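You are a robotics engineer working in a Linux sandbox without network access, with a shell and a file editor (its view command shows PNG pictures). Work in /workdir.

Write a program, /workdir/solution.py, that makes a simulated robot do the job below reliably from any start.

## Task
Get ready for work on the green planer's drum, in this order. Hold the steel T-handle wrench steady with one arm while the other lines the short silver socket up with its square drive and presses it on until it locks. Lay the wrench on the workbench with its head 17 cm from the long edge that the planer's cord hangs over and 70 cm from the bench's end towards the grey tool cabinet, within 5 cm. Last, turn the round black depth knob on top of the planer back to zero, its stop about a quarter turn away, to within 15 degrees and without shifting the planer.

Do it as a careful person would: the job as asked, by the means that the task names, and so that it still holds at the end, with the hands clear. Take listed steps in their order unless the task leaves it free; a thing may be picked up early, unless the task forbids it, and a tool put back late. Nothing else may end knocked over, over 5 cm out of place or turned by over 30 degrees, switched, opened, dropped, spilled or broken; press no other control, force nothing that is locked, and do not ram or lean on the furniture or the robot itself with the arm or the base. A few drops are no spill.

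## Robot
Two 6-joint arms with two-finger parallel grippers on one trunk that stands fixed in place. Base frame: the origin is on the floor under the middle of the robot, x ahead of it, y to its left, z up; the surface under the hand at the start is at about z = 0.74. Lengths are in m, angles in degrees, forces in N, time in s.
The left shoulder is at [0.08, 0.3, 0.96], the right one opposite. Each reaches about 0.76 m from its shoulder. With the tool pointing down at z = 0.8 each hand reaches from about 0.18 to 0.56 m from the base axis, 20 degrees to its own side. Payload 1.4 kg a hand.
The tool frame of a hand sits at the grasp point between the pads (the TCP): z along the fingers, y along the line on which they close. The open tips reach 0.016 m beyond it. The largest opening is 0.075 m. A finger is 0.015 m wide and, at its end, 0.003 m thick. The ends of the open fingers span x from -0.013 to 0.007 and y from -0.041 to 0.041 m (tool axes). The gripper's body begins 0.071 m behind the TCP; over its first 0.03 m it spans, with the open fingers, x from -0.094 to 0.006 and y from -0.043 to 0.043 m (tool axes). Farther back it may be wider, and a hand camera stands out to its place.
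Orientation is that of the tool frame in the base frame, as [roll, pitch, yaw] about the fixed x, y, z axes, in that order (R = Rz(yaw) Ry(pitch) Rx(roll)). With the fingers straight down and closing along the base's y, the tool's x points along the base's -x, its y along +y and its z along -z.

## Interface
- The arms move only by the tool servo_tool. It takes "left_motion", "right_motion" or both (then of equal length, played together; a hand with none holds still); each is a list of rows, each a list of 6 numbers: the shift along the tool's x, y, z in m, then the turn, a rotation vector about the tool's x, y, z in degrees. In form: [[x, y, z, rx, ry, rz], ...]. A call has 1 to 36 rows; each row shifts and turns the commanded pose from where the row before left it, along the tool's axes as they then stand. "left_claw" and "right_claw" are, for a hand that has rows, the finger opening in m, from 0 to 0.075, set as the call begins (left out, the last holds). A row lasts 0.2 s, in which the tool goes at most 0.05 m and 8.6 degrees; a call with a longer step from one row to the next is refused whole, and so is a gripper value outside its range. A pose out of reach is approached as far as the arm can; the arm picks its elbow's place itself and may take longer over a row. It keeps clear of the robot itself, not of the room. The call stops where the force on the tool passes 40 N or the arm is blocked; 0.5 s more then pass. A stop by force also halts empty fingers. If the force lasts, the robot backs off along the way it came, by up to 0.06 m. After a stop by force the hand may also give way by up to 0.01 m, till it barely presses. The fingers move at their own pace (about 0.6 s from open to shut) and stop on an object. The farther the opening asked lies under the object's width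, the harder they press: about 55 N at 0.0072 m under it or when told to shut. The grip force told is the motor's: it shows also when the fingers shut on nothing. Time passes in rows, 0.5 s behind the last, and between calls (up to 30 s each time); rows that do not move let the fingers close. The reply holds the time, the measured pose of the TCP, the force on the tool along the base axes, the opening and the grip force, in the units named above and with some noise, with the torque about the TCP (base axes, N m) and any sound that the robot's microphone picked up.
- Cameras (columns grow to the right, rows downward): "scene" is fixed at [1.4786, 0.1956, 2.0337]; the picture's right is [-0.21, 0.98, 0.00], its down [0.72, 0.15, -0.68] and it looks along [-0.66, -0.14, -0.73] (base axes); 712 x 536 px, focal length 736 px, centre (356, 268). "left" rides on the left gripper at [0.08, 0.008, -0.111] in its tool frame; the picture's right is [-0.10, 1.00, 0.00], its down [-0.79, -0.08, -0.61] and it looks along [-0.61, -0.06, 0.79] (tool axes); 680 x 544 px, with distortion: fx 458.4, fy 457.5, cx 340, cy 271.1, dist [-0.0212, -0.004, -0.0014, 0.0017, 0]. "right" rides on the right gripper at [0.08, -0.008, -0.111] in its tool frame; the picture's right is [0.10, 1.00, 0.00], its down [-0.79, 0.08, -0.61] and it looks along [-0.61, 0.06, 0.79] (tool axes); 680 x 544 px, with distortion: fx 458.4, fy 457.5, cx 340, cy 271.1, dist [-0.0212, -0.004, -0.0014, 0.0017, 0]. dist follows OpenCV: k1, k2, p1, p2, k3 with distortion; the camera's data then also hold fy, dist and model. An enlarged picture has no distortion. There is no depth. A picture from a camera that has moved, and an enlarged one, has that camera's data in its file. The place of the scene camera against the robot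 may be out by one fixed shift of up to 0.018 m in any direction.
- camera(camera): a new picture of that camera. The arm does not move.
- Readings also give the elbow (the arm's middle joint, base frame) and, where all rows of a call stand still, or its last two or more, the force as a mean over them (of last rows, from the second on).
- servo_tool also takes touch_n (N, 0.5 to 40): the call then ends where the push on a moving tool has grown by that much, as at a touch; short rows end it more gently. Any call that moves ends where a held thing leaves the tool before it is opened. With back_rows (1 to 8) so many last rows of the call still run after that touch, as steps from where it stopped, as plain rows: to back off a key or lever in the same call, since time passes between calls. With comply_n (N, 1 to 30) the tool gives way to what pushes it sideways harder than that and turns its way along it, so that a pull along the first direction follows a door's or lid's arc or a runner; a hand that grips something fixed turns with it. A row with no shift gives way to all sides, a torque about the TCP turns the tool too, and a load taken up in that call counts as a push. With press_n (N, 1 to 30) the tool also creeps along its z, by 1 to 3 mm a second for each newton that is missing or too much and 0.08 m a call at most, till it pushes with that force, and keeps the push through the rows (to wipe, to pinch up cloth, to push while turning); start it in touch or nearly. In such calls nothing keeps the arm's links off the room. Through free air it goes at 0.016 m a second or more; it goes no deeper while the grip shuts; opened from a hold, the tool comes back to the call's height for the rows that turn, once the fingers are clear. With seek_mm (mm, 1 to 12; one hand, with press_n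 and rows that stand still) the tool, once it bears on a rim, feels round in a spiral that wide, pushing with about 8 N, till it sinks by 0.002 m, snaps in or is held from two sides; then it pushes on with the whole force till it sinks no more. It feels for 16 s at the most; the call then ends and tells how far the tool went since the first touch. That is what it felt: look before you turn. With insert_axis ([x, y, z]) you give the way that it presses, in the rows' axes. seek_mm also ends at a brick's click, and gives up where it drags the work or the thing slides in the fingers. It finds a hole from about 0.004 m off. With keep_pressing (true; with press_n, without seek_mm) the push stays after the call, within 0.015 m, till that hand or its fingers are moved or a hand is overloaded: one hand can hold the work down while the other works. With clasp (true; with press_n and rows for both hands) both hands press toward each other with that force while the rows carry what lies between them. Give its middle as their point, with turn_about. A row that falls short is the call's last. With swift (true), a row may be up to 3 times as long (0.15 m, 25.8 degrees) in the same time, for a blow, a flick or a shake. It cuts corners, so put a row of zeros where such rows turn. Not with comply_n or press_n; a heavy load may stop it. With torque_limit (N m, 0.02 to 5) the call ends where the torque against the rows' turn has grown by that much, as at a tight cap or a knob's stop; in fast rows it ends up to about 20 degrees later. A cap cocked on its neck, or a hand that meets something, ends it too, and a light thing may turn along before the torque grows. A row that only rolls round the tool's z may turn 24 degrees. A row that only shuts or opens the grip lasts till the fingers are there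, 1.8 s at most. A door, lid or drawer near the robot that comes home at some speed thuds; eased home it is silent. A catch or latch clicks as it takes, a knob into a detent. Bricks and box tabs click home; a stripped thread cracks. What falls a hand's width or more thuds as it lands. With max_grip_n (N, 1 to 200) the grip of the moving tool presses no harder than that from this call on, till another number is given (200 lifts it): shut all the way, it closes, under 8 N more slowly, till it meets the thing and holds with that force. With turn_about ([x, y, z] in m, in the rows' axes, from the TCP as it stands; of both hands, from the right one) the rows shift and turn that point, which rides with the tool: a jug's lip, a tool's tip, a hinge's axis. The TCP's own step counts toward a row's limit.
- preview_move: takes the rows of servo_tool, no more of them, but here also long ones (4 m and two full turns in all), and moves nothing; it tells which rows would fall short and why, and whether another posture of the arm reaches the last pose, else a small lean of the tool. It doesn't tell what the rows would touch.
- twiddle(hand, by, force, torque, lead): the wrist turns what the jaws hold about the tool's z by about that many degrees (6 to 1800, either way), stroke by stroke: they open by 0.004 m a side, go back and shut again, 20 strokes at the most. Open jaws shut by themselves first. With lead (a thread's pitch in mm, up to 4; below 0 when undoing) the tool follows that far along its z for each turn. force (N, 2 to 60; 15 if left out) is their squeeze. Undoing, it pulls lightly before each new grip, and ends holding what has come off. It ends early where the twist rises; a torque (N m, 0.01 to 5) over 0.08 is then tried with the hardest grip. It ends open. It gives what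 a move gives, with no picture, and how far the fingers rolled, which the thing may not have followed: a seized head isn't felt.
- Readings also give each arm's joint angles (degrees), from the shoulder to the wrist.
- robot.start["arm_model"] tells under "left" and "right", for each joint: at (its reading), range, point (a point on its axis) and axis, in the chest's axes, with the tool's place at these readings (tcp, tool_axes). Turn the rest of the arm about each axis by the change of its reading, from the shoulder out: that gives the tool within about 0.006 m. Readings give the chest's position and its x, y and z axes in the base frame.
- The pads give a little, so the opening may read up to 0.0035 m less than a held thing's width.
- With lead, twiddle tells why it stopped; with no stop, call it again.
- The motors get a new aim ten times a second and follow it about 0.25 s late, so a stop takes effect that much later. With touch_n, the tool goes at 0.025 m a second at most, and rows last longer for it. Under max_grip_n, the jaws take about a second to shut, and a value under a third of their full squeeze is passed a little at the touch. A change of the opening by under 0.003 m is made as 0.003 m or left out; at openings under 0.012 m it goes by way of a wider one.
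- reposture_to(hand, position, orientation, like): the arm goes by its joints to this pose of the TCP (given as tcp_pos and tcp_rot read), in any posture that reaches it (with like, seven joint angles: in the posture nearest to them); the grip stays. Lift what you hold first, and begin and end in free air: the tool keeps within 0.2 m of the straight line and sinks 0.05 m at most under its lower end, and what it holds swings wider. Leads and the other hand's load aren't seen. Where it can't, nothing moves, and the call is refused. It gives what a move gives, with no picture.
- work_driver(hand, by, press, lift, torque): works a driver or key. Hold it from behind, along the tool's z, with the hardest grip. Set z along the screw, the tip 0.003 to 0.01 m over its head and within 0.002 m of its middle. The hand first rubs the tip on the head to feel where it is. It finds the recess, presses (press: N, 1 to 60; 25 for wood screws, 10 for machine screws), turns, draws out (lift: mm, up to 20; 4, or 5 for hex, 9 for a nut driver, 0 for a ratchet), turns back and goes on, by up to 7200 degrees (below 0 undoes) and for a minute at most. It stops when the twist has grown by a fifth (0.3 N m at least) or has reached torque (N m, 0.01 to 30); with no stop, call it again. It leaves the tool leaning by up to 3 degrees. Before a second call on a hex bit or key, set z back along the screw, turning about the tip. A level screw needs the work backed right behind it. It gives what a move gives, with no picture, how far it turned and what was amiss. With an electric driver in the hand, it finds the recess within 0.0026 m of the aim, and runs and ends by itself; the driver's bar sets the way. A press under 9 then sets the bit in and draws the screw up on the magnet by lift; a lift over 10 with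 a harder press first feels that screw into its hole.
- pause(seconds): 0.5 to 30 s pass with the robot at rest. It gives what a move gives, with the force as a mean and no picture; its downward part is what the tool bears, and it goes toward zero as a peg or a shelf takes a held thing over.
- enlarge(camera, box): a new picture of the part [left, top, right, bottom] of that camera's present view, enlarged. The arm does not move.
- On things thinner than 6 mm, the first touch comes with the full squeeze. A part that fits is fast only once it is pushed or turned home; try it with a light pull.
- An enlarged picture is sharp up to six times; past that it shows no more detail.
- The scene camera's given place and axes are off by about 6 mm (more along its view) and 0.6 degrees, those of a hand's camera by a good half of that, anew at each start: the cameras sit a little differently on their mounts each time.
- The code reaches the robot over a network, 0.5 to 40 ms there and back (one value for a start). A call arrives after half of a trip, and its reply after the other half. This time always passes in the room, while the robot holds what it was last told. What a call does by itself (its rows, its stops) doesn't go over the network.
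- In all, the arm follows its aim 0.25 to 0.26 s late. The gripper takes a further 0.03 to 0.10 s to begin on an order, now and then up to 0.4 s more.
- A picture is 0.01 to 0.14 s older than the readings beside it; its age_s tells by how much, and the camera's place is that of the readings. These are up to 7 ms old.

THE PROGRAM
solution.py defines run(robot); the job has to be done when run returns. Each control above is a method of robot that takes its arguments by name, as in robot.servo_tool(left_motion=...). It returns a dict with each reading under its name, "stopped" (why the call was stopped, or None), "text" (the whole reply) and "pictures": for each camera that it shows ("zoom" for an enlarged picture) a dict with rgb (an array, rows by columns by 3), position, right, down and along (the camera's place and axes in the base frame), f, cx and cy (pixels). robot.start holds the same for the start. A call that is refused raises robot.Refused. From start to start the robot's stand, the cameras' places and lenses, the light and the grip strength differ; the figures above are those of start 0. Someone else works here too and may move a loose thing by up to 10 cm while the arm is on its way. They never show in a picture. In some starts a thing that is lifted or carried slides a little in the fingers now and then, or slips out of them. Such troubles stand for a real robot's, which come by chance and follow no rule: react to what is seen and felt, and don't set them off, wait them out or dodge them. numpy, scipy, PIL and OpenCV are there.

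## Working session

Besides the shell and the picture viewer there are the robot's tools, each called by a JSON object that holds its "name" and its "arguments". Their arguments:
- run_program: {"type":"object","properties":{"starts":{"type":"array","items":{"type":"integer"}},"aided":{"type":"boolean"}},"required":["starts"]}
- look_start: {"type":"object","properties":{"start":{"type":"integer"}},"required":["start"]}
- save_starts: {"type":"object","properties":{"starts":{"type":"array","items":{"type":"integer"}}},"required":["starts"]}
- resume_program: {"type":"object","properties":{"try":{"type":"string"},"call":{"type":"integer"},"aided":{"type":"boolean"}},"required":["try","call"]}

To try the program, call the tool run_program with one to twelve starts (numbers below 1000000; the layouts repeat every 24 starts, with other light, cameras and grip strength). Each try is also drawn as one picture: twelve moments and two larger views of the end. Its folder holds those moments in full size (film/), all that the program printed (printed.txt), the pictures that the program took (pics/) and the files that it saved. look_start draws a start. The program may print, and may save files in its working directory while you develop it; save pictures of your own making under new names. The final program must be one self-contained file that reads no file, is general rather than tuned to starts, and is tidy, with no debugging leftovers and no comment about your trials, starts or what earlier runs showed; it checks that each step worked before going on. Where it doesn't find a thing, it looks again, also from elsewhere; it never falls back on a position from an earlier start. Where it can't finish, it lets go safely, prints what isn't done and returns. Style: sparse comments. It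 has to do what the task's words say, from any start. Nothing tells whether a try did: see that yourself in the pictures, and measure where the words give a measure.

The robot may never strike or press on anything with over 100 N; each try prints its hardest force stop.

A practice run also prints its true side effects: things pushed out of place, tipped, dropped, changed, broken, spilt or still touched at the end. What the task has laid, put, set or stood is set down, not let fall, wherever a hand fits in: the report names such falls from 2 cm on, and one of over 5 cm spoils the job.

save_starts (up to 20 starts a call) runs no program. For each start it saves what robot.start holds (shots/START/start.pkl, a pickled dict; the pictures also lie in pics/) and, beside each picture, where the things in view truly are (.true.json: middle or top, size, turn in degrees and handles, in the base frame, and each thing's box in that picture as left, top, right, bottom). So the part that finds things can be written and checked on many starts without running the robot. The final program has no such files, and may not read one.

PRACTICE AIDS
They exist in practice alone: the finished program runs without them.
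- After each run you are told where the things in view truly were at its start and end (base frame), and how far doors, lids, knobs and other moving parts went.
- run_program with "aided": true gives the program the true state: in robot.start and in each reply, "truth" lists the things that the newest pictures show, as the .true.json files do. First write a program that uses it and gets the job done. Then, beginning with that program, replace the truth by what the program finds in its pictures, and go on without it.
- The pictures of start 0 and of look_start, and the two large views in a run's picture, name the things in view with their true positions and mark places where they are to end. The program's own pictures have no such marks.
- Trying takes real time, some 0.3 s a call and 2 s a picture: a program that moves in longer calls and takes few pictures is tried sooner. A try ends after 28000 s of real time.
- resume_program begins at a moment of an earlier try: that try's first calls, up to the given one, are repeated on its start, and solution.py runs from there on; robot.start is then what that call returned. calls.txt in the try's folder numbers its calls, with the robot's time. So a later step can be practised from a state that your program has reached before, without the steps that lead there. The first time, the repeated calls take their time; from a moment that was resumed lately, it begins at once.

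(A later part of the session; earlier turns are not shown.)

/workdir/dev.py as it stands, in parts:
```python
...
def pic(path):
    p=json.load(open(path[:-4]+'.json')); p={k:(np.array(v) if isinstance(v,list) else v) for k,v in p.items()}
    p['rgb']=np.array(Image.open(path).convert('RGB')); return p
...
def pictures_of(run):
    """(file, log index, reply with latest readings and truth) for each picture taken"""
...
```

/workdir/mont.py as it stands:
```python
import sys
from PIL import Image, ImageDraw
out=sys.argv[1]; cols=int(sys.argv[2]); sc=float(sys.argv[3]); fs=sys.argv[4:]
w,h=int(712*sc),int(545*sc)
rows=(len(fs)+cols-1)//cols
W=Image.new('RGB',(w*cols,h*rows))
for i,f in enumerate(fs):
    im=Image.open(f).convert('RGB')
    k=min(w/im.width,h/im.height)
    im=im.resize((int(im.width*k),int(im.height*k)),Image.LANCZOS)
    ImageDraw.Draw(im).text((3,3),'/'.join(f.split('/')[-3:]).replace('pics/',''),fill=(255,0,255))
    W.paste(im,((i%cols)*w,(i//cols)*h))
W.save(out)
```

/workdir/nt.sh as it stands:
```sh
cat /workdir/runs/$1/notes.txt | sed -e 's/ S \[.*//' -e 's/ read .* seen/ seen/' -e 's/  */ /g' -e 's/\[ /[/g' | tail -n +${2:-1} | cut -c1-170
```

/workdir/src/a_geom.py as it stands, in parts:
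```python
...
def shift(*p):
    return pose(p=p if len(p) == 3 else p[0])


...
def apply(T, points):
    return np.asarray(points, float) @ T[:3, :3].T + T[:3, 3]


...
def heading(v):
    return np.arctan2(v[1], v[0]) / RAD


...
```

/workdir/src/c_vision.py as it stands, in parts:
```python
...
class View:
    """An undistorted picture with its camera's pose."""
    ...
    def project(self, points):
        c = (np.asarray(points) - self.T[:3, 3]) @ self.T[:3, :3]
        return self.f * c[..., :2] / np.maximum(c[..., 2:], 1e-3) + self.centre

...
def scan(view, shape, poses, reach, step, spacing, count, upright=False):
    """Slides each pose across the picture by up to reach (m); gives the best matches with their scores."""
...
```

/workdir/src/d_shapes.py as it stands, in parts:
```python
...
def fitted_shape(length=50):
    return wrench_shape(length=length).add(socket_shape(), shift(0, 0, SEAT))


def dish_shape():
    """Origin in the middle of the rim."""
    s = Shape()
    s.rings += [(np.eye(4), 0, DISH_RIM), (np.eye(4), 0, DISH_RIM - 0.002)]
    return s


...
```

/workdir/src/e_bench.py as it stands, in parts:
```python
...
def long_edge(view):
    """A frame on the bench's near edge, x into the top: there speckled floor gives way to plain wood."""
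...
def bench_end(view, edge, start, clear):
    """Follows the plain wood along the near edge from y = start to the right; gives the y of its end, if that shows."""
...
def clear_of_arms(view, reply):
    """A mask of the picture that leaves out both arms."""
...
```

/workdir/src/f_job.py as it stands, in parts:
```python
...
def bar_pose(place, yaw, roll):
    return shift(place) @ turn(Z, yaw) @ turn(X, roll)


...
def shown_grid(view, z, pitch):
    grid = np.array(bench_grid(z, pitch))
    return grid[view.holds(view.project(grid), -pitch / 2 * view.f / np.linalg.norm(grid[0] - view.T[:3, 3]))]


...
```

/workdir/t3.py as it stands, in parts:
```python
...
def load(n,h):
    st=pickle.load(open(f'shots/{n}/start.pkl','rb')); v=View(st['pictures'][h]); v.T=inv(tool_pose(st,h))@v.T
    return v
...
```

{"name": "run_program", "arguments": {"starts": [101,2002,30303,404040,555,6161,77777,808,999001,123456], "aided": false}}

```text
start 101: the program ran to its end; ended at 232 s after 108 calls; force stops 0; side effects: none; picture: runs/030_start101/film.png
truly, at the start (base frame, m): sliding t-handle middle [0.493, -0.107, 0.781], turned -45.0 degrees; workbench middle top [0.5, 0.08, 0.74], turned -90.0 degrees; planer depth knob middle [0.583, 0.272, 0.814], turned to 90.0 degrees (shut 0.0, open 240.0); ten millimetre socket middle [0.42, -0.25, 0.762], turned -90.0 degrees; try square middle [0.331, 0.434, 0.744], turned 48.0 degrees; planer front shoe middle [0.583, 0.278, 0.744], slid to 0.0007 (shut 0.0, open 0.002); t-handle bar middle [0.493, -0.104, 0.788], slid to -0.0 (shut 0.115, open -0.111); electric planer middle [0.575, 0.408, 0.813], turned -89.0 degrees; steel parts dish middle [0.5, -0.1, 0.761], turned -90.0 degrees; wax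 tin lid middle [0.5, -0.6, 0.767], turned -90.0 degrees; wax tin middle [0.5, -0.6, 0.755], turned -90.0 degrees; clamp bolt middle [0.648, 0.099, 0.745], turned -64.0 degrees
truly, at the end (base frame, m): sliding t-handle middle [0.393, 0.054, 0.751], turned 1.0 degrees; workbench middle top [0.5, 0.08, 0.74], turned -90.0 degrees; planer depth knob middle [0.583, 0.272, 0.814], turned to 0.0 degrees (shut 0.0, open 240.0); try square middle [0.333, 0.435, 0.744], turned 48.0 degrees; electric planer middle [0.575, 0.408, 0.813], turned -89.0 degrees; ten millimetre socket middle [0.393, 0.084, 0.751], turned 4.0 degrees; planer front shoe middle [0.583, 0.278, 0.744], slid to 0.0 (shut 0.0, open 0.002); steel parts dish middle [0.5, -0.1, 0.761], turned -90.0 degrees; t-handle bar middle [0.391, 0.047, 0.751], slid to -0.0001 (shut 0.115, open -0.111); wax tin lid middle [0.5, -0.6, 0.767], turned -90.0 degrees; wax tin middle [0.5, -0.6, 0.755], turned -90.0 degrees; clamp bolt middle [0.648, 0.099, 0.745], turned -64.0 degrees
truly, parts that move: planer depth knob turns from 0 (shut) to 240 (open) degrees: 90 at the start, -0 to 90 on the way, 0 at the end; planer front shoe slides from 0 (shut) to 2 (open) mm: 0.7 at the start, 0 to 0.7 on the way, 0 at the end; t-handle bar slides from 115 (shut) to -111 (open) mm: -0 at the start, -0.1 to -0 on the way, -0.1 at the end; planer trigger slides from 0 (shut) to 7 (open) mm: -0 at the start, -0 to -0 on the way, -0 at the end; planer drum turns from 0 (shut) to 360 (open) degrees: 2.7 at the start, 2.7 to 3 on the way, 3 at the end

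start 2002: the program ran to its end; ended at 262 s after 124 calls; force stops 0; side effects: none; picture: runs/030_start2002/film.png
truly, at the start (base frame, m): sliding t-handle middle [0.493, -0.107, 0.781], turned -45.0 degrees; workbench middle top [0.5, 0.08, 0.74], turned -90.0 degrees; planer depth knob middle [0.583, 0.272, 0.814], turned to 90.0 degrees (shut 0.0, open 240.0); ten millimetre socket middle [0.42, -0.25, 0.762], turned -90.0 degrees; try square middle [0.331, 0.434, 0.744], turned 48.0 degrees; planer front shoe middle [0.583, 0.278, 0.744], slid to 0.0007 (shut 0.0, open 0.002); t-handle bar middle [0.493, -0.104, 0.788], slid to -0.0 (shut 0.115, open -0.111); electric planer middle [0.575, 0.408, 0.813], turned -89.0 degrees; steel parts dish middle [0.5, -0.1, 0.761], turned -90.0 degrees; wax tin lid middle [0.5, -0.6, 0.767], turned -90.0 degrees; wax tin middle [0.5, -0.6, 0.755], turned -90.0 degrees; clamp bolt middle [0.648, 0.099, 0.745], turned -64.0 degrees
truly, at the end (base frame, m): sliding t-handle middle [0.376, 0.013, 0.751], turned -9.0 degrees; workbench middle top [0.5, 0.08, 0.74], turned -90.0 degrees; planer depth knob middle [0.583, 0.272, 0.814], turned to 0.0 degrees (shut 0.0, open 240.0); try square middle [0.333, 0.435, 0.744], turned 48.0 degrees; electric planer middle [0.575, 0.408, 0.813], turned -89.0 degrees; steel parts dish middle [0.5, -0.1, 0.761], turned -90.0 degrees; planer front shoe middle [0.583, 0.278, 0.744], slid to 0.0 (shut 0.0, open 0.002); ten millimetre socket middle [0.38, 0.042, 0.751], turned -9.0 degrees; t-handle bar middle [0.373, 0.006, 0.751], slid to 0.0002 (shut 0.115, open -0.111); wax tin lid middle [0.5, -0.6, 0.767], turned -90.0 degrees; wax tin middle [0.5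, -0.6, 0.755], turned -90.0 degrees; clamp bolt middle [0.648, 0.099, 0.745], turned -64.0 degrees
truly, parts that move: planer depth knob turns from 0 (shut) to 240 (open) degrees: 90 at the start, -0 to 90 on the way, 0 at the end; planer front shoe slides from 0 (shut) to 2 (open) mm: 0.7 at the start, 0 to 0.7 on the way, 0 at the end; t-handle bar slides from 115 (shut) to -111 (open) mm: -0 at the start, -0.1 to 0.2 on the way, 0.2 at the end; planer drum turns from 0 (shut) to 360 (open) degrees: 2.8 at the start, 2.8 to 3.2 on the way, 3.2 at the end

start 30303: the program ran to its end; ended at 252 s after 120 calls; force stops 0; side effects: none; picture: runs/030_start30303/film.png
truly, at the start (base frame, m): sliding t-handle middle [0.493, -0.107, 0.781], turned -45.0 degrees; workbench middle top [0.5, 0.08, 0.74], turned -90.0 degrees; planer depth knob middle [0.583, 0.272, 0.814], turned to 90.0 degrees (shut 0.0, open 240.0); ten millimetre socket middle [0.42, -0.25, 0.762], turned -90.0 degrees; try square middle [0.331, 0.434, 0.744], turned 48.0 degrees; planer front shoe middle [0.583, 0.278, 0.744], slid to 0.0007 (shut 0.0, open 0.002); electric planer middle [0.575, 0.408, 0.813], turned -89.0 degrees; t-handle bar middle [0.493, -0.104, 0.788], slid to -0.0 (shut 0.115, open -0.111); steel parts dish middle [0.5, -0.1, 0.761], turned -90.0 degrees; wax tin lid middle [0.5, -0.6, 0.767], turned -90.0 degrees; wax tin middle [0.5, -0.6, 0.755], turned -90.0 degrees; clamp bolt middle [0.648, 0.099, 0.745], turned -64.0 degrees
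truly, at the end (base frame, m): sliding t-handle middle [0.381, 0.019, 0.751], turned -8.0 degrees; workbench middle top [0.5, 0.08, 0.74], turned -90.0 degrees; planer depth knob middle [0.583, 0.272, 0.814], turned to 0.0 degrees (shut 0.0, open 240.0); try square middle [0.333, 0.435, 0.744], turned 48.0 degrees; electric planer middle [0.575, 0.408, 0.813], turned -89.0 degrees; steel parts dish middle [0.5, -0.1, 0.761], turned -90.0 degrees; planer front shoe middle [0.583, 0.278, 0.744], slid to 0.0 (shut 0.0, open 0.002); ten millimetre socket middle [0.385, 0.049, 0.751], turned -7.0 degrees; t-handle bar middle [0.378, 0.012, 0.751], slid to 0.0001 (shut 0.115, open -0.111); wax tin lid middle [0.5, -0.6, 0.767], turned -90.0 degrees; wax tin middle [0.5, -0.6, 0.755], turned -90.0 degrees; clamp bolt middle [0.648, 0.099, 0.745], turned -64.0 degrees
truly, parts that move: planer depth knob turns from 0 (shut) to 240 (open) degrees: 90 at the start, -0 to 90 on the way, 0 at the end; planer front shoe slides from 0 (shut) to 2 (open) mm: 0.7 at the start, 0 to 0.7 on the way, 0 at the end; t-handle bar slides from 115 (shut) to -111 (open) mm: -0 at the start, -0 to 0.2 on the way, 0.1 at the end

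start 404040: the program ran to its end; ended at 197 s after 87 calls; force stops 0; side effects: none; picture: runs/030_start404040/film.png
truly, at the start (base frame, m): sliding t-handle middle [0.543, -0.157, 0.781], turned -45.0 degrees; workbench middle top [0.55, 0.03, 0.74], turned -90.0 degrees; planer depth knob middle [0.633, 0.222, 0.814], turned to 90.0 degrees (shut 0.0, open 240.0); ten millimetre socket middle [0.47, -0.3, 0.762], turned -90.0 degrees; try square middle [0.381, 0.384, 0.744], turned 48.0 degrees; t-handle bar middle [0.543, -0.154, 0.788], slid to -0.0 (shut 0.115, open -0.111); steel parts dish middle [0.55, -0.15, 0.761], turned -90.0 degrees; electric planer middle [0.624, 0.358, 0.813], turned -89.0 degrees; planer front shoe middle [0.633, 0.228, 0.744], slid to 0.0007 (shut 0.0, open 0.002); wax tin lid middle [0.55, -0.65, 0.767], turned -90.0 degrees; wax tin middle [0.55, -0.65, 0.755], turned -90.0 degrees; clamp bolt middle [0.698, 0.049, 0.745], turned -64.0 degrees
truly, at the end (base frame, m): sliding t-handle middle [0.426, -0.018, 0.751], turned -9.0 degrees; workbench middle top [0.55, 0.03, 0.74], turned -90.0 degrees; planer depth knob middle [0.633, 0.222, 0.814], turned to 89.9 degrees (shut 0.0, open 240.0); try square middle [0.383, 0.385, 0.744], turned 48.0 degrees; steel parts dish middle [0.55, -0.15, 0.761], turned -90.0 degrees; electric planer middle [0.624, 0.358, 0.813], turned -89.0 degrees; t-handle bar middle [0.423, -0.024, 0.751], slid to -0.0003 (shut 0.115, open -0.111); planer front shoe middle [0.633, 0.227, 0.744], slid to 0.0007 (shut 0.0, open 0.002); ten millimetre socket middle [0.431, 0.012, 0.751], turned -9.0 degrees; wax tin lid middle [0.55, -0.65, 0.767], turned -90.0 degrees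; wax tin middle [0.55, -0.65, 0.755], turned -90.0 degrees
truly, parts that move: planer depth knob turns from 0 (shut) to 240 (open) degrees: 90 at the start, 89.9 to 90 on the way, 89.9 at the end; t-handle bar slides from 115 (shut) to -111 (open) mm: -0 at the start, -0.4 to -0 on the way, -0.3 at the end; planer front shoe slides from 0 (shut) to 2 (open) mm: 0.7 at the start, 0.7 to 0.7 on the way, 0.7 at the end; planer drum turns from 0 (shut) to 360 (open) degrees: 1.9 at the start, 1.9 to 1.9 on the way, 1.9 at the end
TROUBLE laid the wrench was not found

start 555: the program ran to its end; ended at 257 s after 120 calls; force stops 0; side effects: none; picture: runs/030_start555/film.png
truly, at the start (base frame, m): sliding t-handle middle [0.543, -0.157, 0.781], turned -45.0 degrees; workbench middle top [0.55, 0.03, 0.74], turned -90.0 degrees; planer depth knob middle [0.633, 0.222, 0.814], turned to 90.0 degrees (shut 0.0, open 240.0); ten millimetre socket middle [0.47, -0.3, 0.762], turned -90.0 degrees; try square middle [0.381, 0.384, 0.744], turned 48.0 degrees; t-handle bar middle [0.543, -0.154, 0.788], slid to -0.0 (shut 0.115, open -0.111); steel parts dish middle [0.55, -0.15, 0.761], turned -90.0 degrees; electric planer middle [0.624, 0.358, 0.813], turned -89.0 degrees; planer front shoe middle [0.633, 0.228, 0.744], slid to 0.0007 (shut 0.0, open 0.002); wax tin lid middle [0.55, -0.65, 0.767], turned -90.0 degrees; wax tin middle [0.55, -0.65, 0.755], turned -90.0 degrees; clamp bolt middle [0.698, 0.049, 0.745], turned -64.0 degrees
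truly, at the end (base frame, m): sliding t-handle middle [0.417, -0.029, 0.751], turned -10.0 degrees; workbench middle top [0.55, 0.03, 0.74], turned -90.0 degrees; planer depth knob middle [0.633, 0.221, 0.814], turned to 0.3 degrees (shut 0.0, open 240.0); try square middle [0.383, 0.386, 0.744], turned 48.0 degrees; steel parts dish middle [0.55, -0.15, 0.761], turned -90.0 degrees; electric planer middle [0.624, 0.358, 0.813], turned -89.0 degrees; t-handle bar middle [0.414, -0.035, 0.751], slid to -0.0005 (shut 0.115, open -0.111); ten millimetre socket middle [0.423, 0.001, 0.751], turned -10.0 degrees; planer front shoe middle [0.633, 0.227, 0.744], slid to 0.0 (shut 0.0, open 0.002); wax tin lid middle [0.55, -0.65, 0.767], turned -90.0 degrees; wax tin middle [0.55, -0.65, 0.755], turned -90.0 degrees; clamp bolt middle [0.698, 0.049, 0.745], turned -64.0 degrees
truly, parts that move: planer depth knob turns from 0 (shut) to 240 (open) degrees: 90 at the start, -0 to 90 on the way, 0.3 at the end; t-handle bar slides from 115 (shut) to -111 (open) mm: -0 at the start, -0.5 to -0 on the way, -0.5 at the end; planer front shoe slides from 0 (shut) to 2 (open) mm: 0.7 at the start, 0 to 0.7 on the way, 0 at the end; planer drum turns from 0 (shut) to 360 (open) degrees: 1.9 at the start, 1.9 to 1.9 on the way, 1.9 at the end

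start 6161: the program ran to its end; ended at 255 s after 120 calls; force stops 0; side effects: none; picture: runs/030_start6161/film.png
truly, at the start (base frame, m): sliding t-handle middle [0.493, -0.107, 0.781], turned -45.0 degrees; workbench middle top [0.5, 0.08, 0.74], turned -90.0 degrees; planer depth knob middle [0.583, 0.272, 0.814], turned to 90.0 degrees (shut 0.0, open 240.0); ten millimetre socket middle [0.42, -0.25, 0.762], turned -90.0 degrees; try square middle [0.331, 0.434, 0.744], turned 48.0 degrees; planer front shoe middle [0.583, 0.278, 0.744], slid to 0.0007 (shut 0.0, open 0.002); t-handle bar middle [0.493, -0.104, 0.788], slid to -0.0 (shut 0.115, open -0.111); electric planer middle [0.575, 0.408, 0.813], turned -89.0 degrees; steel parts dish middle [0.5, -0.1, 0.761], turned -90.0 degrees; wax tin lid middle [0.5, -0.6, 0.767], turned -90.0 degrees; wax tin middle [0.5, -0.6, 0.755], turned -90.0 degrees; clamp bolt middle [0.648, 0.099, 0.745], turned -64.0 degrees
truly, at the end (base frame, m): sliding t-handle middle [0.374, 0.024, 0.751], turned -5.0 degrees; workbench middle top [0.5, 0.08, 0.74], turned -90.0 degrees; planer depth knob middle [0.583, 0.272, 0.814], turned to 0.0 degrees (shut 0.0, open 240.0); try square middle [0.333, 0.435, 0.744], turned 48.0 degrees; electric planer middle [0.575, 0.408, 0.813], turned -89.0 degrees; planer front shoe middle [0.583, 0.278, 0.744], slid to 0.0 (shut 0.0, open 0.002); steel parts dish middle [0.5, -0.1, 0.761], turned -90.0 degrees; ten millimetre socket middle [0.377, 0.054, 0.751], turned -6.0 degrees; t-handle bar middle [0.37, 0.018, 0.751], slid to -0.001 (shut 0.115, open -0.111); wax tin lid middle [0.5, -0.6, 0.767], turned -90.0 degrees; wax tin middle [0.5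, -0.6, 0.755], turned -90.0 degrees; clamp bolt middle [0.648, 0.099, 0.745], turned -64.0 degrees
truly, parts that move: planer depth knob turns from 0 (shut) to 240 (open) degrees: 90 at the start, -0 to 90 on the way, 0 at the end; planer front shoe slides from 0 (shut) to 2 (open) mm: 0.7 at the start, 0 to 0.7 on the way, 0 at the end; t-handle bar slides from 115 (shut) to -111 (open) mm: -0 at the start, -1.1 to -0 on the way, -1 at the end; planer trigger slides from 0 (shut) to 7 (open) mm: -0 at the start, -0 to -0 on the way, -0 at the end

start 77777: the program ran to its end; ended at 257 s after 123 calls; force stops 0; side effects: none; picture: runs/030_start77777/film.png
truly, at the start (base frame, m): sliding t-handle middle [0.493, -0.107, 0.781], turned -45.0 degrees; workbench middle top [0.5, 0.08, 0.74], turned -90.0 degrees; planer depth knob middle [0.583, 0.272, 0.814], turned to 90.0 degrees (shut 0.0, open 240.0); ten millimetre socket middle [0.42, -0.25, 0.762], turned -90.0 degrees; try square middle [0.331, 0.434, 0.744], turned 48.0 degrees; planer front shoe middle [0.583, 0.278, 0.744], slid to 0.0007 (shut 0.0, open 0.002); t-handle bar middle [0.493, -0.104, 0.788], slid to -0.0 (shut 0.115, open -0.111); electric planer middle [0.575, 0.408, 0.813], turned -89.0 degrees; steel parts dish middle [0.5, -0.1, 0.761], turned -90.0 degrees; wax tin lid middle [0.5, -0.6, 0.767], turned -90.0 degrees; wax tin middle [0.5, -0.6, 0.755], turned -90.0 degrees; clamp bolt middle [0.648, 0.099, 0.745], turned -64.0 degrees
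truly, at the end (base frame, m): sliding t-handle middle [0.37, 0.007, 0.751], turned -9.0 degrees; workbench middle top [0.5, 0.08, 0.74], turned -90.0 degrees; planer depth knob middle [0.583, 0.272, 0.814], turned to 0.0 degrees (shut 0.0, open 240.0); try square middle [0.333, 0.435, 0.744], turned 48.0 degrees; electric planer middle [0.575, 0.408, 0.813], turned -89.0 degrees; planer front shoe middle [0.583, 0.278, 0.744], slid to 0.0 (shut 0.0, open 0.002); steel parts dish middle [0.5, -0.1, 0.761], turned -90.0 degrees; ten millimetre socket middle [0.375, 0.037, 0.751], turned -9.0 degrees; t-handle bar middle [0.367, 0.001, 0.751], slid to -0.0001 (shut 0.115, open -0.111); wax tin lid middle [0.5, -0.6, 0.767], turned -90.0 degrees; wax tin middle [0.5, -0.6, 0.755], turned -90.0 degrees; clamp bolt middle [0.648, 0.099, 0.745], turned -64.0 degrees
truly, parts that move: planer depth knob turns from 0 (shut) to 240 (open) degrees: 90 at the start, -0 to 90 on the way, 0 at the end; planer front shoe slides from 0 (shut) to 2 (open) mm: 0.7 at the start, 0 to 0.7 on the way, 0 at the end; t-handle bar slides from 115 (shut) to -111 (open) mm: -0 at the start, -0.1 to 0.1 on the way, -0.1 at the end; planer trigger slides from 0 (shut) to 7 (open) mm: -0 at the start, -0 to -0 on the way, -0 at the end

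start 808: the program ran to its end; ended at 252 s after 120 calls; force stops 0; side effects: none; picture: runs/030_start808/film.png
truly, at the start (base frame, m): sliding t-handle middle [0.493, -0.107, 0.781], turned -45.0 degrees; workbench middle top [0.5, 0.08, 0.74], turned -90.0 degrees; planer depth knob middle [0.583, 0.272, 0.814], turned to 90.0 degrees (shut 0.0, open 240.0); ten millimetre socket middle [0.42, -0.25, 0.762], turned -90.0 degrees; try square middle [0.331, 0.434, 0.744], turned 48.0 degrees; planer front shoe middle [0.583, 0.278, 0.744], slid to 0.0007 (shut 0.0, open 0.002); t-handle bar middle [0.493, -0.104, 0.788], slid to -0.0 (shut 0.115, open -0.111); electric planer middle [0.575, 0.408, 0.813], turned -89.0 degrees; steel parts dish middle [0.5, -0.1, 0.761], turned -90.0 degrees; wax tin lid middle [0.5, -0.6, 0.767], turned -90.0 degrees; wax tin middle [0.5, -0.6, 0.755], turned -90.0 degrees; clamp bolt middle [0.648, 0.099, 0.745], turned -64.0 degrees
truly, at the end (base frame, m): sliding t-handle middle [0.374, 0.039, 0.751], turned -1.0 degrees; workbench middle top [0.5, 0.08, 0.74], turned -90.0 degrees; planer depth knob middle [0.583, 0.272, 0.814], turned to 0.0 degrees (shut 0.0, open 240.0); try square middle [0.333, 0.435, 0.744], turned 48.0 degrees; electric planer middle [0.575, 0.408, 0.813], turned -89.0 degrees; steel parts dish middle [0.5, -0.1, 0.761], turned -90.0 degrees; planer front shoe middle [0.583, 0.278, 0.744], slid to 0.0 (shut 0.0, open 0.002); ten millimetre socket middle [0.374, 0.069, 0.751], turned -1.0 degrees; t-handle bar middle [0.371, 0.032, 0.751], slid to -0.0003 (shut 0.115, open -0.111); wax tin lid middle [0.5, -0.6, 0.767], turned -90.0 degrees; wax tin middle [0.5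, -0.6, 0.755], turned -90.0 degrees; clamp bolt middle [0.648, 0.099, 0.745], turned -64.0 degrees
truly, parts that move: planer depth knob turns from 0 (shut) to 240 (open) degrees: 90 at the start, -0 to 90 on the way, 0 at the end; planer front shoe slides from 0 (shut) to 2 (open) mm: 0.7 at the start, 0 to 0.7 on the way, 0 at the end; t-handle bar slides from 115 (shut) to -111 (open) mm: -0 at the start, -0.4 to -0 on the way, -0.3 at the end

start 999001: the program ran to its end; ended at 258 s after 121 calls; force stops 0; side effects: none; picture: runs/030_start999001/film.png
truly, at the start (base frame, m): sliding t-handle middle [0.543, -0.107, 0.781], turned -45.0 degrees; workbench middle top [0.55, 0.08, 0.74], turned -90.0 degrees; planer depth knob middle [0.631, 0.272, 0.814], turned to 90.0 degrees (shut 0.0, open 240.0); ten millimetre socket middle [0.47, -0.25, 0.762], turned -90.0 degrees; try square middle [0.381, 0.434, 0.744], turned 48.0 degrees; t-handle bar middle [0.543, -0.104, 0.788], slid to -0.0 (shut 0.115, open -0.111); planer front shoe middle [0.631, 0.278, 0.744], slid to 0.0007 (shut 0.0, open 0.002); electric planer middle [0.625, 0.409, 0.813], turned -90.0 degrees; steel parts dish middle [0.55, -0.1, 0.761], turned -90.0 degrees; wax tin lid middle [0.55, -0.6, 0.767], turned -90.0 degrees; wax tin middle [0.55, -0.6, 0.755], turned -90.0 degrees; clamp bolt middle [0.698, 0.099, 0.745], turned -64.0 degrees
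truly, at the end (base frame, m): sliding t-handle middle [0.416, 0.023, 0.751], turned -4.0 degrees; workbench middle top [0.55, 0.08, 0.74], turned -90.0 degrees; planer depth knob middle [0.631, 0.272, 0.814], turned to 0.0 degrees (shut 0.0, open 240.0); try square middle [0.383, 0.435, 0.744], turned 48.0 degrees; ten millimetre socket middle [0.418, 0.053, 0.751], turned -4.0 degrees; steel parts dish middle [0.55, -0.1, 0.761], turned -90.0 degrees; electric planer middle [0.624, 0.409, 0.813], turned -90.0 degrees; planer front shoe middle [0.631, 0.278, 0.744], slid to 0.0 (shut 0.0, open 0.002); t-handle bar middle [0.413, 0.017, 0.751], slid to -0.0002 (shut 0.115, open -0.111); wax tin lid middle [0.55, -0.6, 0.767], turned -90.0 degrees; wax tin middle [0.55, -0.6, 0.755], turned -90.0 degrees; clamp bolt middle [0.698, 0.099, 0.745], turned -64.0 degrees
truly, parts that move: planer depth knob turns from 0 (shut) to 240 (open) degrees: 90 at the start, -0 to 90 on the way, 0 at the end; t-handle bar slides from 115 (shut) to -111 (open) mm: -0 at the start, -0.2 to 0.1 on the way, -0.2 at the end; planer front shoe slides from 0 (shut) to 2 (open) mm: 0.7 at the start, 0 to 0.7 on the way, 0 at the end

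start 123456: the program ran to its end; ended at 238 s after 111 calls; force stops 0; side effects: none; picture: runs/030_start123456/film.png
truly, at the start (base frame, m): sliding t-handle middle [0.543, -0.157, 0.781], turned -45.0 degrees; workbench middle top [0.55, 0.03, 0.74], turned -90.0 degrees; planer depth knob middle [0.633, 0.222, 0.814], turned to 90.0 degrees (shut 0.0, open 240.0); ten millimetre socket middle [0.47, -0.3, 0.762], turned -90.0 degrees; try square middle [0.381, 0.384, 0.744], turned 48.0 degrees; t-handle bar middle [0.543, -0.154, 0.788], slid to -0.0 (shut 0.115, open -0.111); steel parts dish middle [0.55, -0.15, 0.761], turned -90.0 degrees; electric planer middle [0.624, 0.358, 0.813], turned -89.0 degrees; planer front shoe middle [0.633, 0.228, 0.744], slid to 0.0007 (shut 0.0, open 0.002); wax tin lid middle [0.55, -0.65, 0.767], turned -90.0 degrees; wax tin middle [0.55, -0.65, 0.755], turned -90.0 degrees; clamp bolt middle [0.698, 0.049, 0.745], turned -64.0 degrees
truly, at the end (base frame, m): sliding t-handle middle [0.42, -0.035, 0.751], turned -11.0 degrees; workbench middle top [0.55, 0.03, 0.74], turned -90.0 degrees; planer depth knob middle [0.633, 0.221, 0.814], turned to 0.0 degrees (shut 0.0, open 240.0); try square middle [0.383, 0.385, 0.744], turned 48.0 degrees; steel parts dish middle [0.55, -0.15, 0.761], turned -90.0 degrees; second clamp plate middle [0.632, 0.284, 0.785], turned 91.0 degrees; electric planer middle [0.624, 0.358, 0.813], turned -89.0 degrees; planer drum middle [0.632, 0.289, 0.765], turned to 2.9 degrees (shut 0.0, open 360.0); t-handle bar middle [0.416, -0.041, 0.751], slid to -0.0005 (shut 0.115, open -0.111); planer front shoe middle [0.633, 0.227, 0.744], slid to 0.0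 (shut 0.0, open 0.002); ten millimetre socket middle [0.426, -0.006, 0.751], turned -11.0 degrees; wax tin lid middle [0.55, -0.65, 0.767], turned -90.0 degrees; wax tin middle [0.55, -0.65, 0.755], turned -90.0 degrees
truly, parts that move: planer depth knob turns from 0 (shut) to 240 (open) degrees: 90 at the start, -0 to 90 on the way, 0 at the end; t-handle bar slides from 115 (shut) to -111 (open) mm: -0 at the start, -0.5 to -0 on the way, -0.5 at the end; planer front shoe slides from 0 (shut) to 2 (open) mm: 0.7 at the start, 0 to 0.7 on the way, 0 at the end; planer drum turns from 0 (shut) to 360 (open) degrees: 1.9 at the start, 1.9 to 2.9 on the way, 2.9 at the end
```

```bash
cd /workdir && sh nt.sh 030_start101; grep -h "hunt wrench" runs/030_start404040/notes.txt; grep "laid \[" -B1 runs/030_*/notes.txt | grep -v '^--' | cut -c10-; python mont.py view/a.png 2 1 $(ls runs/030_start404040/fit_07[6-9]* | head -2) $(ls runs/030_start101/fit_07* | tail -2)
```

```text
 2 0.0 hunt socket 0.46 [0.467 -0.23 0.74 ] (0 0)
 5 6.5 spot right 0.51 [45.7 17.4 -1.7 -1. 0.5 0. ]
 7 10.1 spot right 0.54 [0.9 2.6 1. 0.1 -0.6 -0. ]
 9 14.4 socket width 0.0147 [0.4 0.2 0.5 -0.2 -0. 0.2]
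 15 28.7 down [0.371 0.045 0.742] -0.009561
 19 34.5 bench [0.261 0.009 0.74 ] 2.00 -0.65
 21 38.7 hunt socket 0.42 [0.42 0.053 0.74 ] (0 0)
 23 43.3 spot left 0.51 [-15.1 6.8 12.9 -3.3 0.1 -0. ]
 25 46.9 spot left 0.49 [1.1 1.7 -1.4 0.4 1.2 -0. ]
 27 51.1 socket width 0.0147 [1.9 -0.6 0.2 0.1 0.3 0.1]
 28 53.5 offsets [-0.047 -0.02 -0.001 -0.047 -0.008 0. -0.045 -0.024 0.011]
 28 53.5 CHECKPOINT socket
 31 57.8 hunt wrench 0.56 [0.537 -0.092 0.788] (134.00 200.00)
 33 65.1 spot right 0.49 [-7.2 2.2 0.4 -0.6 0.7 -1.1]
 35 70.1 spot right 0.52 [-2.5 -2.4 -0.6 0.2 -0.4 0.5]
 37 74.2 wrench width 25 180 0.0209 [1. -0.1 0.1 0.2 0.1 -0.3]
 38 76.8 carry margin 17.01
 40 85.5 trim [-0.066 0.142 0.309 -1.5 -0.056 -0.166]
 40 85.5 CHECKPOINT wrench
 44 94.5 peek (-4 -34 38) 0.57 0.70 0.96 0.63 W [-1.1 0.7 -0.9 0.1 1. 0.4]
 44 94.5 peeked off 4.00 roll -28.92 link [13.4 1.2 -1.6 2.7 -4.4 -0.3]
 46 98.7 sight 0.59 0.54 0.69 W [-0.7 -3.7 0.9 -5.3 -0.6 -4.1]
 46 98.7 seen [0.9 -3.8 15.1 2.9 1.7 0.1]
 46 98.7 CHECKPOINT aligned
 48 101.6 sight 0.59 0.57 0.71 W [0.7 1.9 -1.5 0.2 1.1 -0.8]
 48 101.6 seen [3.5 -6.3 6.2 8.8 8. 0. ]
 49 107.4 steer [-5.3 1.3 -9.7 9. 7.8 0.1] [-5.4, 1.6, -3.1] [1.0, -1.7, 0.3] 
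 50 111.8 steer [-5. -2.2 -17.9 1. -0.9 -0.2] [5.5, 3.1, -0.2] [-1.6, -4.8, -4.9] 
 50 111.8 caught (1 -1) [-5.035 -2.217 -17.874 0.982 -0.919 -0.23 ]
 51 113.9 steer [-7.4 -2.2 -25.7 1.2 -1.1 -0.4] [4.9, 16.7, 0.0] [-4.9, -18.2, -4.5] snap
 52 116.1 steer [-3.2 -2.1 -15.1 0.7 0.5 -0.4] [0.7, -0.5, -1.2] [-1.1, 0.1, -1.9] snap
 53 117.8 steer [-3. -2. -11.1 0.6 1. -0.4] [-3.0, -5.6, -1.8] [1.9, 5.7, -2.4] snap
 54 119.6 steer [-4. -2.4 -16.2 0.8 0.2 -0.4] [1.6, -0.3, 0.1] [-0.7, -0.4, -3.9] snap
 54 119.6 CHECKPOINT fitted
 57 123.8 spot left 0.50 [-3.9 -3. 0.4 -1.1 0.4 -2.1]
 59 128.2 regrip width 0.0209 [2.3 1. 0. -0.3 1. -0.1]
 63 139.8 carry margin 9.75
 65 143.4 spot left 0.54 [-1.2 -1.2 0.6 -0.4 0.5 -1.3]
 65 143.4 over goal [0.384 0.039 0.753] 178 [0.024 -0.137 -0.084 0.106 0.838 0.096]
 68 149.8 down [0.389 0.038 0.763] -0.005766
 73 160.8 hunt wrench 0.43 [0.439 0.058 0.751] (180.00 90.00)
 73 160.8 laid [9.271 -5.255 11. ]
 73 160.8 CHECKPOINT laid
 75 160.8 dial 2.43 [0.621 0.275 0.836] 180.00
 76 160.8 dial 2.46 [0.621 0.275 0.836] 180.00
 76 160.8 knob grip 25 25 48.00
 78 167.5 spot left 0.55 [12.2 18.6 6. 1.4 -3.5 0. ]
 80 170.1 spot left 0.52 [-3.7 2.1 -0.7 1. -2.6 -0. ]
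 82 175.0 knob width 0.0484 [1.4 -0.5 1.2 0.1 0.1 -0.1]
 83 180.2 turned [-0.2 1. 1.7 -1.4 0.2 0.5] [-1.3, -0.6, -0.4] [0.36, -0.17, 0.08] snappopsnapclick
 87 187.6 spot left 0.54 [-0.9 -2. 0.5 0.8 -2.4 -0. ]
 89 192.5 knob width 0.0496 [1.2 -0.8 -0.2 0.1 0. -0. ]
 90 197.7 turned [1. 2.6 -0.2 -1.7 0.4 -1.6] [-5.9, -0.8, -1.7] [0.22, -0.05, 0.35] snappopsnapclickclick
 95 206.9 dial 2.35 [0.62 0.275 0.836] 90.00
 95 206.9 knob grip 25 25 18.00
 97 210.1 spot left 0.55 [12.9 18.4 5.9 1.3 -3.5 0. ]
 99 212.6 spot left 0.50 [-4.3 2.5 -0.4 1. -2.4 -0. ]
102 219.8 knob width 0.0484 [-1.2 -0.9 -0.4 0.1 -0.1 -0.2]
103 222.9 turned [-3.3 -0.3 0.5 -0.6 -0.8 -1.4] [5.5, -1.4, -0.5] [0.09, 0.06, 0.26] snappopsnapclickclick
108 232.1 dial 2.35 [0.62 0.275 0.836] 90.00
108 232.1 CHECKPOINT knob
 32  59.3 hunt wrench 0.63 [ 0.538 -0.138  0.788] (135.00 190.00)
 77 166.3 hunt wrench 0.20 [0.207 0.029 0.751] (-149.00 270.00)
 78 166.3 hunt wrench 0.14 [ 0.193 -0.356  0.751] (-121.00 280.00)
 79 166.3 hunt wrench 0.17 [ 0.202 -0.324  0.751] (-134.00 270.00)
 80 166.3 hunt wrench 0.21 [0.205 0.028 0.751] (-149.00 270.00)
 81 166.3 hunt wrench 0.18 [0.108 0.46  0.751] (-172.00 270.00)
 82 166.3 hunt wrench 0.16 [ 0.388 -0.553  0.751] (176.00 80.00)
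 83 166.3 hunt wrench 0.18 [ 0.487 -0.111  0.751] (-143.00 100.00)
 84 166.3 hunt wrench 0.17 [0.33  0.271 0.751] (-131.00 80.00)
 85 166.3 hunt wrench 0.19 [0.201 0.497 0.751] (-103.00 80.00)
start101/notes.txt- 73 160.8 hunt wrench 0.43 [0.439 0.058 0.751] (180.00 90.00)
start101/notes.txt: 73 160.8 laid [ 9.271 -5.255 11.   ]
start123456/notes.txt- 73 158.5 hunt wrench 0.42 [ 0.406 -0.03   0.751] (169.00 90.00)
start123456/notes.txt: 73 158.5 laid [ 0.039 -2.984 11.   ]
start2002/notes.txt- 86 183.6 hunt wrench 0.53 [0.362 0.015 0.751] (169.00 90.00)
start2002/notes.txt: 86 183.6 laid [ 7.319 -5.686 11.   ]
start30303/notes.txt- 80 170.5 hunt wrench 0.53 [0.353 0.022 0.751] (171.00 90.00)
start30303/notes.txt: 80 170.5 laid [11.883 -1.694 11.   ]
start555/notes.txt- 78 169.4 hunt wrench 0.46 [ 0.402 -0.043  0.751] (169.00 90.00)
start555/notes.txt: 78 169.4 laid [-4.332 -0.37  11.   ]
start6161/notes.txt- 83 178.9 hunt wrench 0.51 [0.355 0.038 0.751] (174.00 90.00)
start6161/notes.txt: 83 178.9 laid [ 3.157 -7.409 11.   ]
start77777/notes.txt- 85 179.9 hunt wrench 0.50 [ 0.36  -0.019  0.751] (170.00 90.00)
start77777/notes.txt: 85 179.9 laid [ 2.184 -7.041 11.   ]
start808/notes.txt- 85 180.6 hunt wrench 0.43 [0.405 0.019 0.751] (178.00 90.00)
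start808/notes.txt: 85 180.6 laid [-4.866  5.973 11.   ]
start999001/notes.txt- 80 173.3 hunt wrench 0.48 [0.386 0.027 0.751] (175.00 90.00)
start999001/notes.txt: 80 173.3 laid [-2.997 -3.671 11.   ]
```

View /workdir/view/a.png

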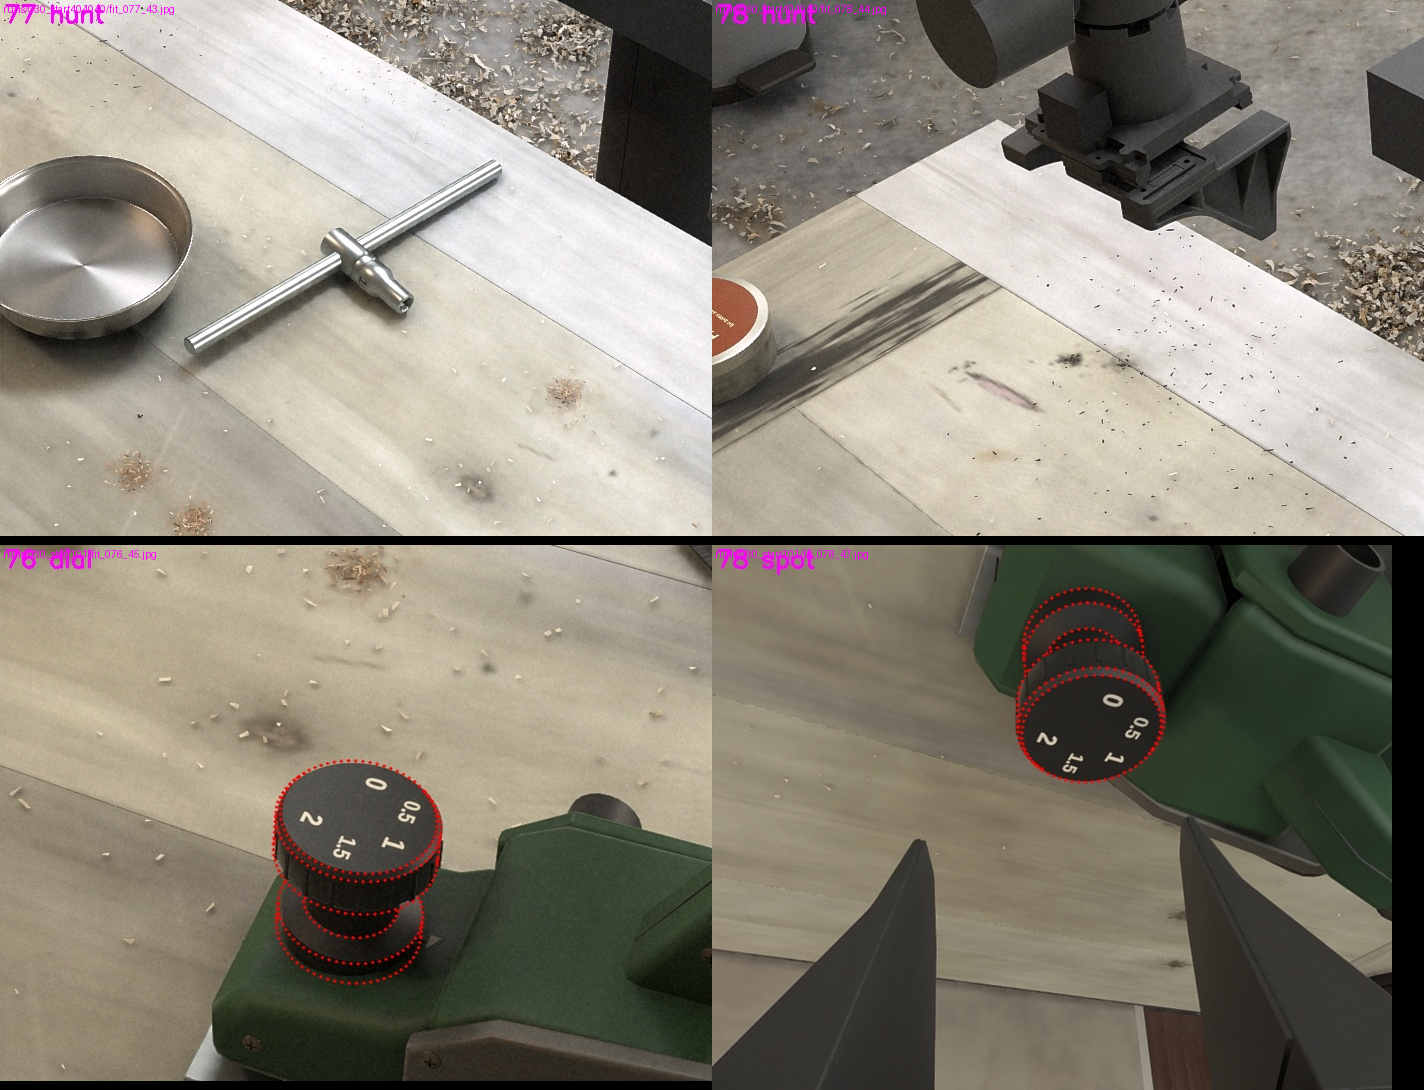

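```bash
cd /workdir && export OMP_NUM_THREADS=1 && cat > u6.py <<'EOF'
exec(open('dev.py').read()); exec(open('src/f_job.py').read())
f=[p for p in pictures_of('030_start404040') if p[1]==77][0][0]; v=View(pic(f))
G=shown_grid(v,.751,.2); print(G, v.project(G), .11*v.f/np.linalg.norm(G-v.T[:3,3],axis=1))
poses=[bar_pose(p,yaw,roll) for p in G for yaw in range(90,270,10) for roll in (90,270)]
for reach in (.11,.145):
    print([(round(s,2),T[:3,3],v.project(T[:3,3])) for s,T in scan(v,fitted_shape(28),poses,reach,1,3,3,True)])
R=[]
for s in range(72):
    st=pickle.load(open(f'shots/{s}/start.pkl','rb')); v=View(st['pictures']['scene'])
    tr={t['name']:t for t in json.load(open(f'shots/{s}/pics/000_scene.true.json'))['things']}
    dish=np.array(tr['steel parts dish']['centre']); dish[2]=.782
    sc,D=scan(v,dish_shape(),[shift(dish)],.07,1,4,1,True)[0]; off=dish-D[:3,3]
    e=long_edge(v)[1]; end=bench_end(v,e,-.48,clear_of_arms(v,st))
    g=apply(e,[.17,(end or -.7)+.7,0])+off; err=(g-(dish+[-.13,.13,0]))[:2]
    R.append(np.r_[s,sc,off[:2]*1e3,heading(e[:3,0]),err[0]*1e3,err[1]*1e3 if end else np.nan])
R=np.array(R); print(np.nanmean(R,0),np.nanstd(R,0),np.isnan(R[:,-1]).sum()); print(R[np.nan_to_num(np.abs(R[:,-2:])).max(1)>15])
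EOF
python u6.py
```

```text
[[ 0.3  -0.35  0.75]
 [ 0.3  -0.15  0.75]
 [ 0.3   0.05  0.75]
 [ 0.3   0.25  0.75]
 [ 0.5  -0.35  0.75]
 [ 0.5  -0.15  0.75]
 [ 0.5   0.05  0.75]
 [ 0.5   0.25  0.75]
 [ 0.7   0.05  0.75]] [[116.53 -41.31]
 [307.26  69.55]
 [524.4  195.77]
 [773.83 340.76]
 [-80.62  89.03]
 [111.84 218.05]
 [333.27 366.49]
 [590.77 539.11]
 [105.47 569.98]] [138.8  149.34 159.19 167.16 147.5  160.35 172.72 183.05 184.81]
[(np.float64(0.27), array([0.21, 0.03, 0.75]), array([577.4 , 115.77])), (np.float64(0.27), array([ 0.16, -0.  ,  0.75]), array([584.4 ,  61.77])), (np.float64(0.26), array([0.22, 0.04, 0.75]), array([576.4 , 126.77]))]
[(np.float64(0.43), array([ 0.42, -0.01,  0.75]), array([345.4 , 253.77])), (np.float64(0.31), array([0.42, 0.  , 0.75]), array([354.26, 261.55])), (np.float64(0.27), array([0.21, 0.03, 0.75]), array([577.4 , 115.77]))]
[35.5   0.52  0.14  2.    0.07  0.25 -2.19] [20.78  0.03 14.1  13.11  0.56  4.49  8.54] 52
[[ 24.     0.51 -24.93  -9.77   1.     4.54  16.08]
 [ 48.     0.51 -26.86  -1.04   1.5    8.85  16.89]
 [ 69.     0.5   -6.66  15.21  -0.5   -5.16 -17.03]]
```

```bash
cd /workdir && cat > u7.py <<'EOF'
import pickle,glob,sys
for r in sorted(glob.glob('runs/'+sys.argv[1]+'/log.pkl')):
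    log=pickle.load(open(r,'rb')); notes=open(r.replace('log.pkl','notes.txt')).read().split('\n')
    marks={k:[int(l.split()[0]) for l in notes if k in l] for k in ('CHECKPOINT fitted','regrip width','carry margin',' down ')}
    print(r[5:-8],[(i,o['heard']) for i,(n,kw,o) in enumerate(log) if o.get('heard') and o['heard']!='click'],[v[-1] for v in marks.values() if v])
EOF
python u7.py '02[6-9]_*'; python u7.py '030_*'
```

```text
026_start15 [(56, 'snap')] [58, 64, 68, 76]
026_start17 [(54, 'snap')] [56, 62, 66, 75]
026_start24 [] [36, 13]
026_start28 [(58, 'snap'), (59, 'pop')] [60, 41, 18]
026_start36 [(56, 'snap')] [58, 65, 69, 76]
026_start40 [] []
027_start24 [(57, 'snap'), (80, 'pop')] [60, 67, 71, 80]
027_start28 [(54, 'snap')] [57, 63, 67, 75]
027_start32 [] [39, 16]
027_start33 [(61, 'snap')] [64, 69, 73, 81]
027_start34 [(55, 'snap')] [63, 70, 74, 81]
027_start40 [(57, 'snap')] [60, 40, 14]
028_start32 [(60, 'snap'), (72, 'pop'), (83, 'snap')] [63, 69, 73, 81]
028_start35 [] [16]
028_start37 [] [38, 15]
028_start38 [(55, 'snap')] [58, 64, 68, 76]
028_start39 [] [38, 15]
028_start41 [(57, 'snap')] [60, 65, 69, 76]
028_start42 [] [43, 17]
028_start43 [] [38, 15]
029_start1234 [(52, 'snap')] [55, 63, 67, 75]
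029_start35 [(66, 'snap')] [69, 75, 79, 86]
029_start37 [(56, 'snap'), (68, 'pop'), (77, 'snap')] [59, 65, 69, 75]
029_start41 [(57, 'snap')] [60, 66, 70, 76]
029_start43 [(56, 'snap')] [59, 65, 69, 73]
029_start70707 [(52, 'snap')] [55, 61, 65, 74]
030_start101 [(51, 'snap'), (69, 'pop'), (70, 'snap')] [54, 59, 63, 68]
030_start123456 [(51, 'snap')] [54, 59, 63, 68]
030_start2002 [(60, 'snap')] [63, 69, 73, 81]
030_start30303 [(56, 'snap')] [59, 64, 68, 75]
030_start404040 [(53, 'snap')] [56, 62, 66, 72]
030_start555 [(53, 'snap'), (67, 'pop'), (75, 'snap')] [56, 62, 66, 73]
030_start6161 [(57, 'snap'), (70, 'pop'), (80, 'snap')] [60, 66, 70, 78]
030_start77777 [(57, 'snap')] [60, 67, 71, 80]
030_start808 [(57, 'snap')] [60, 66, 70, 80]
030_start999001 [(54, 'snap')] [57, 63, 67, 75]
```

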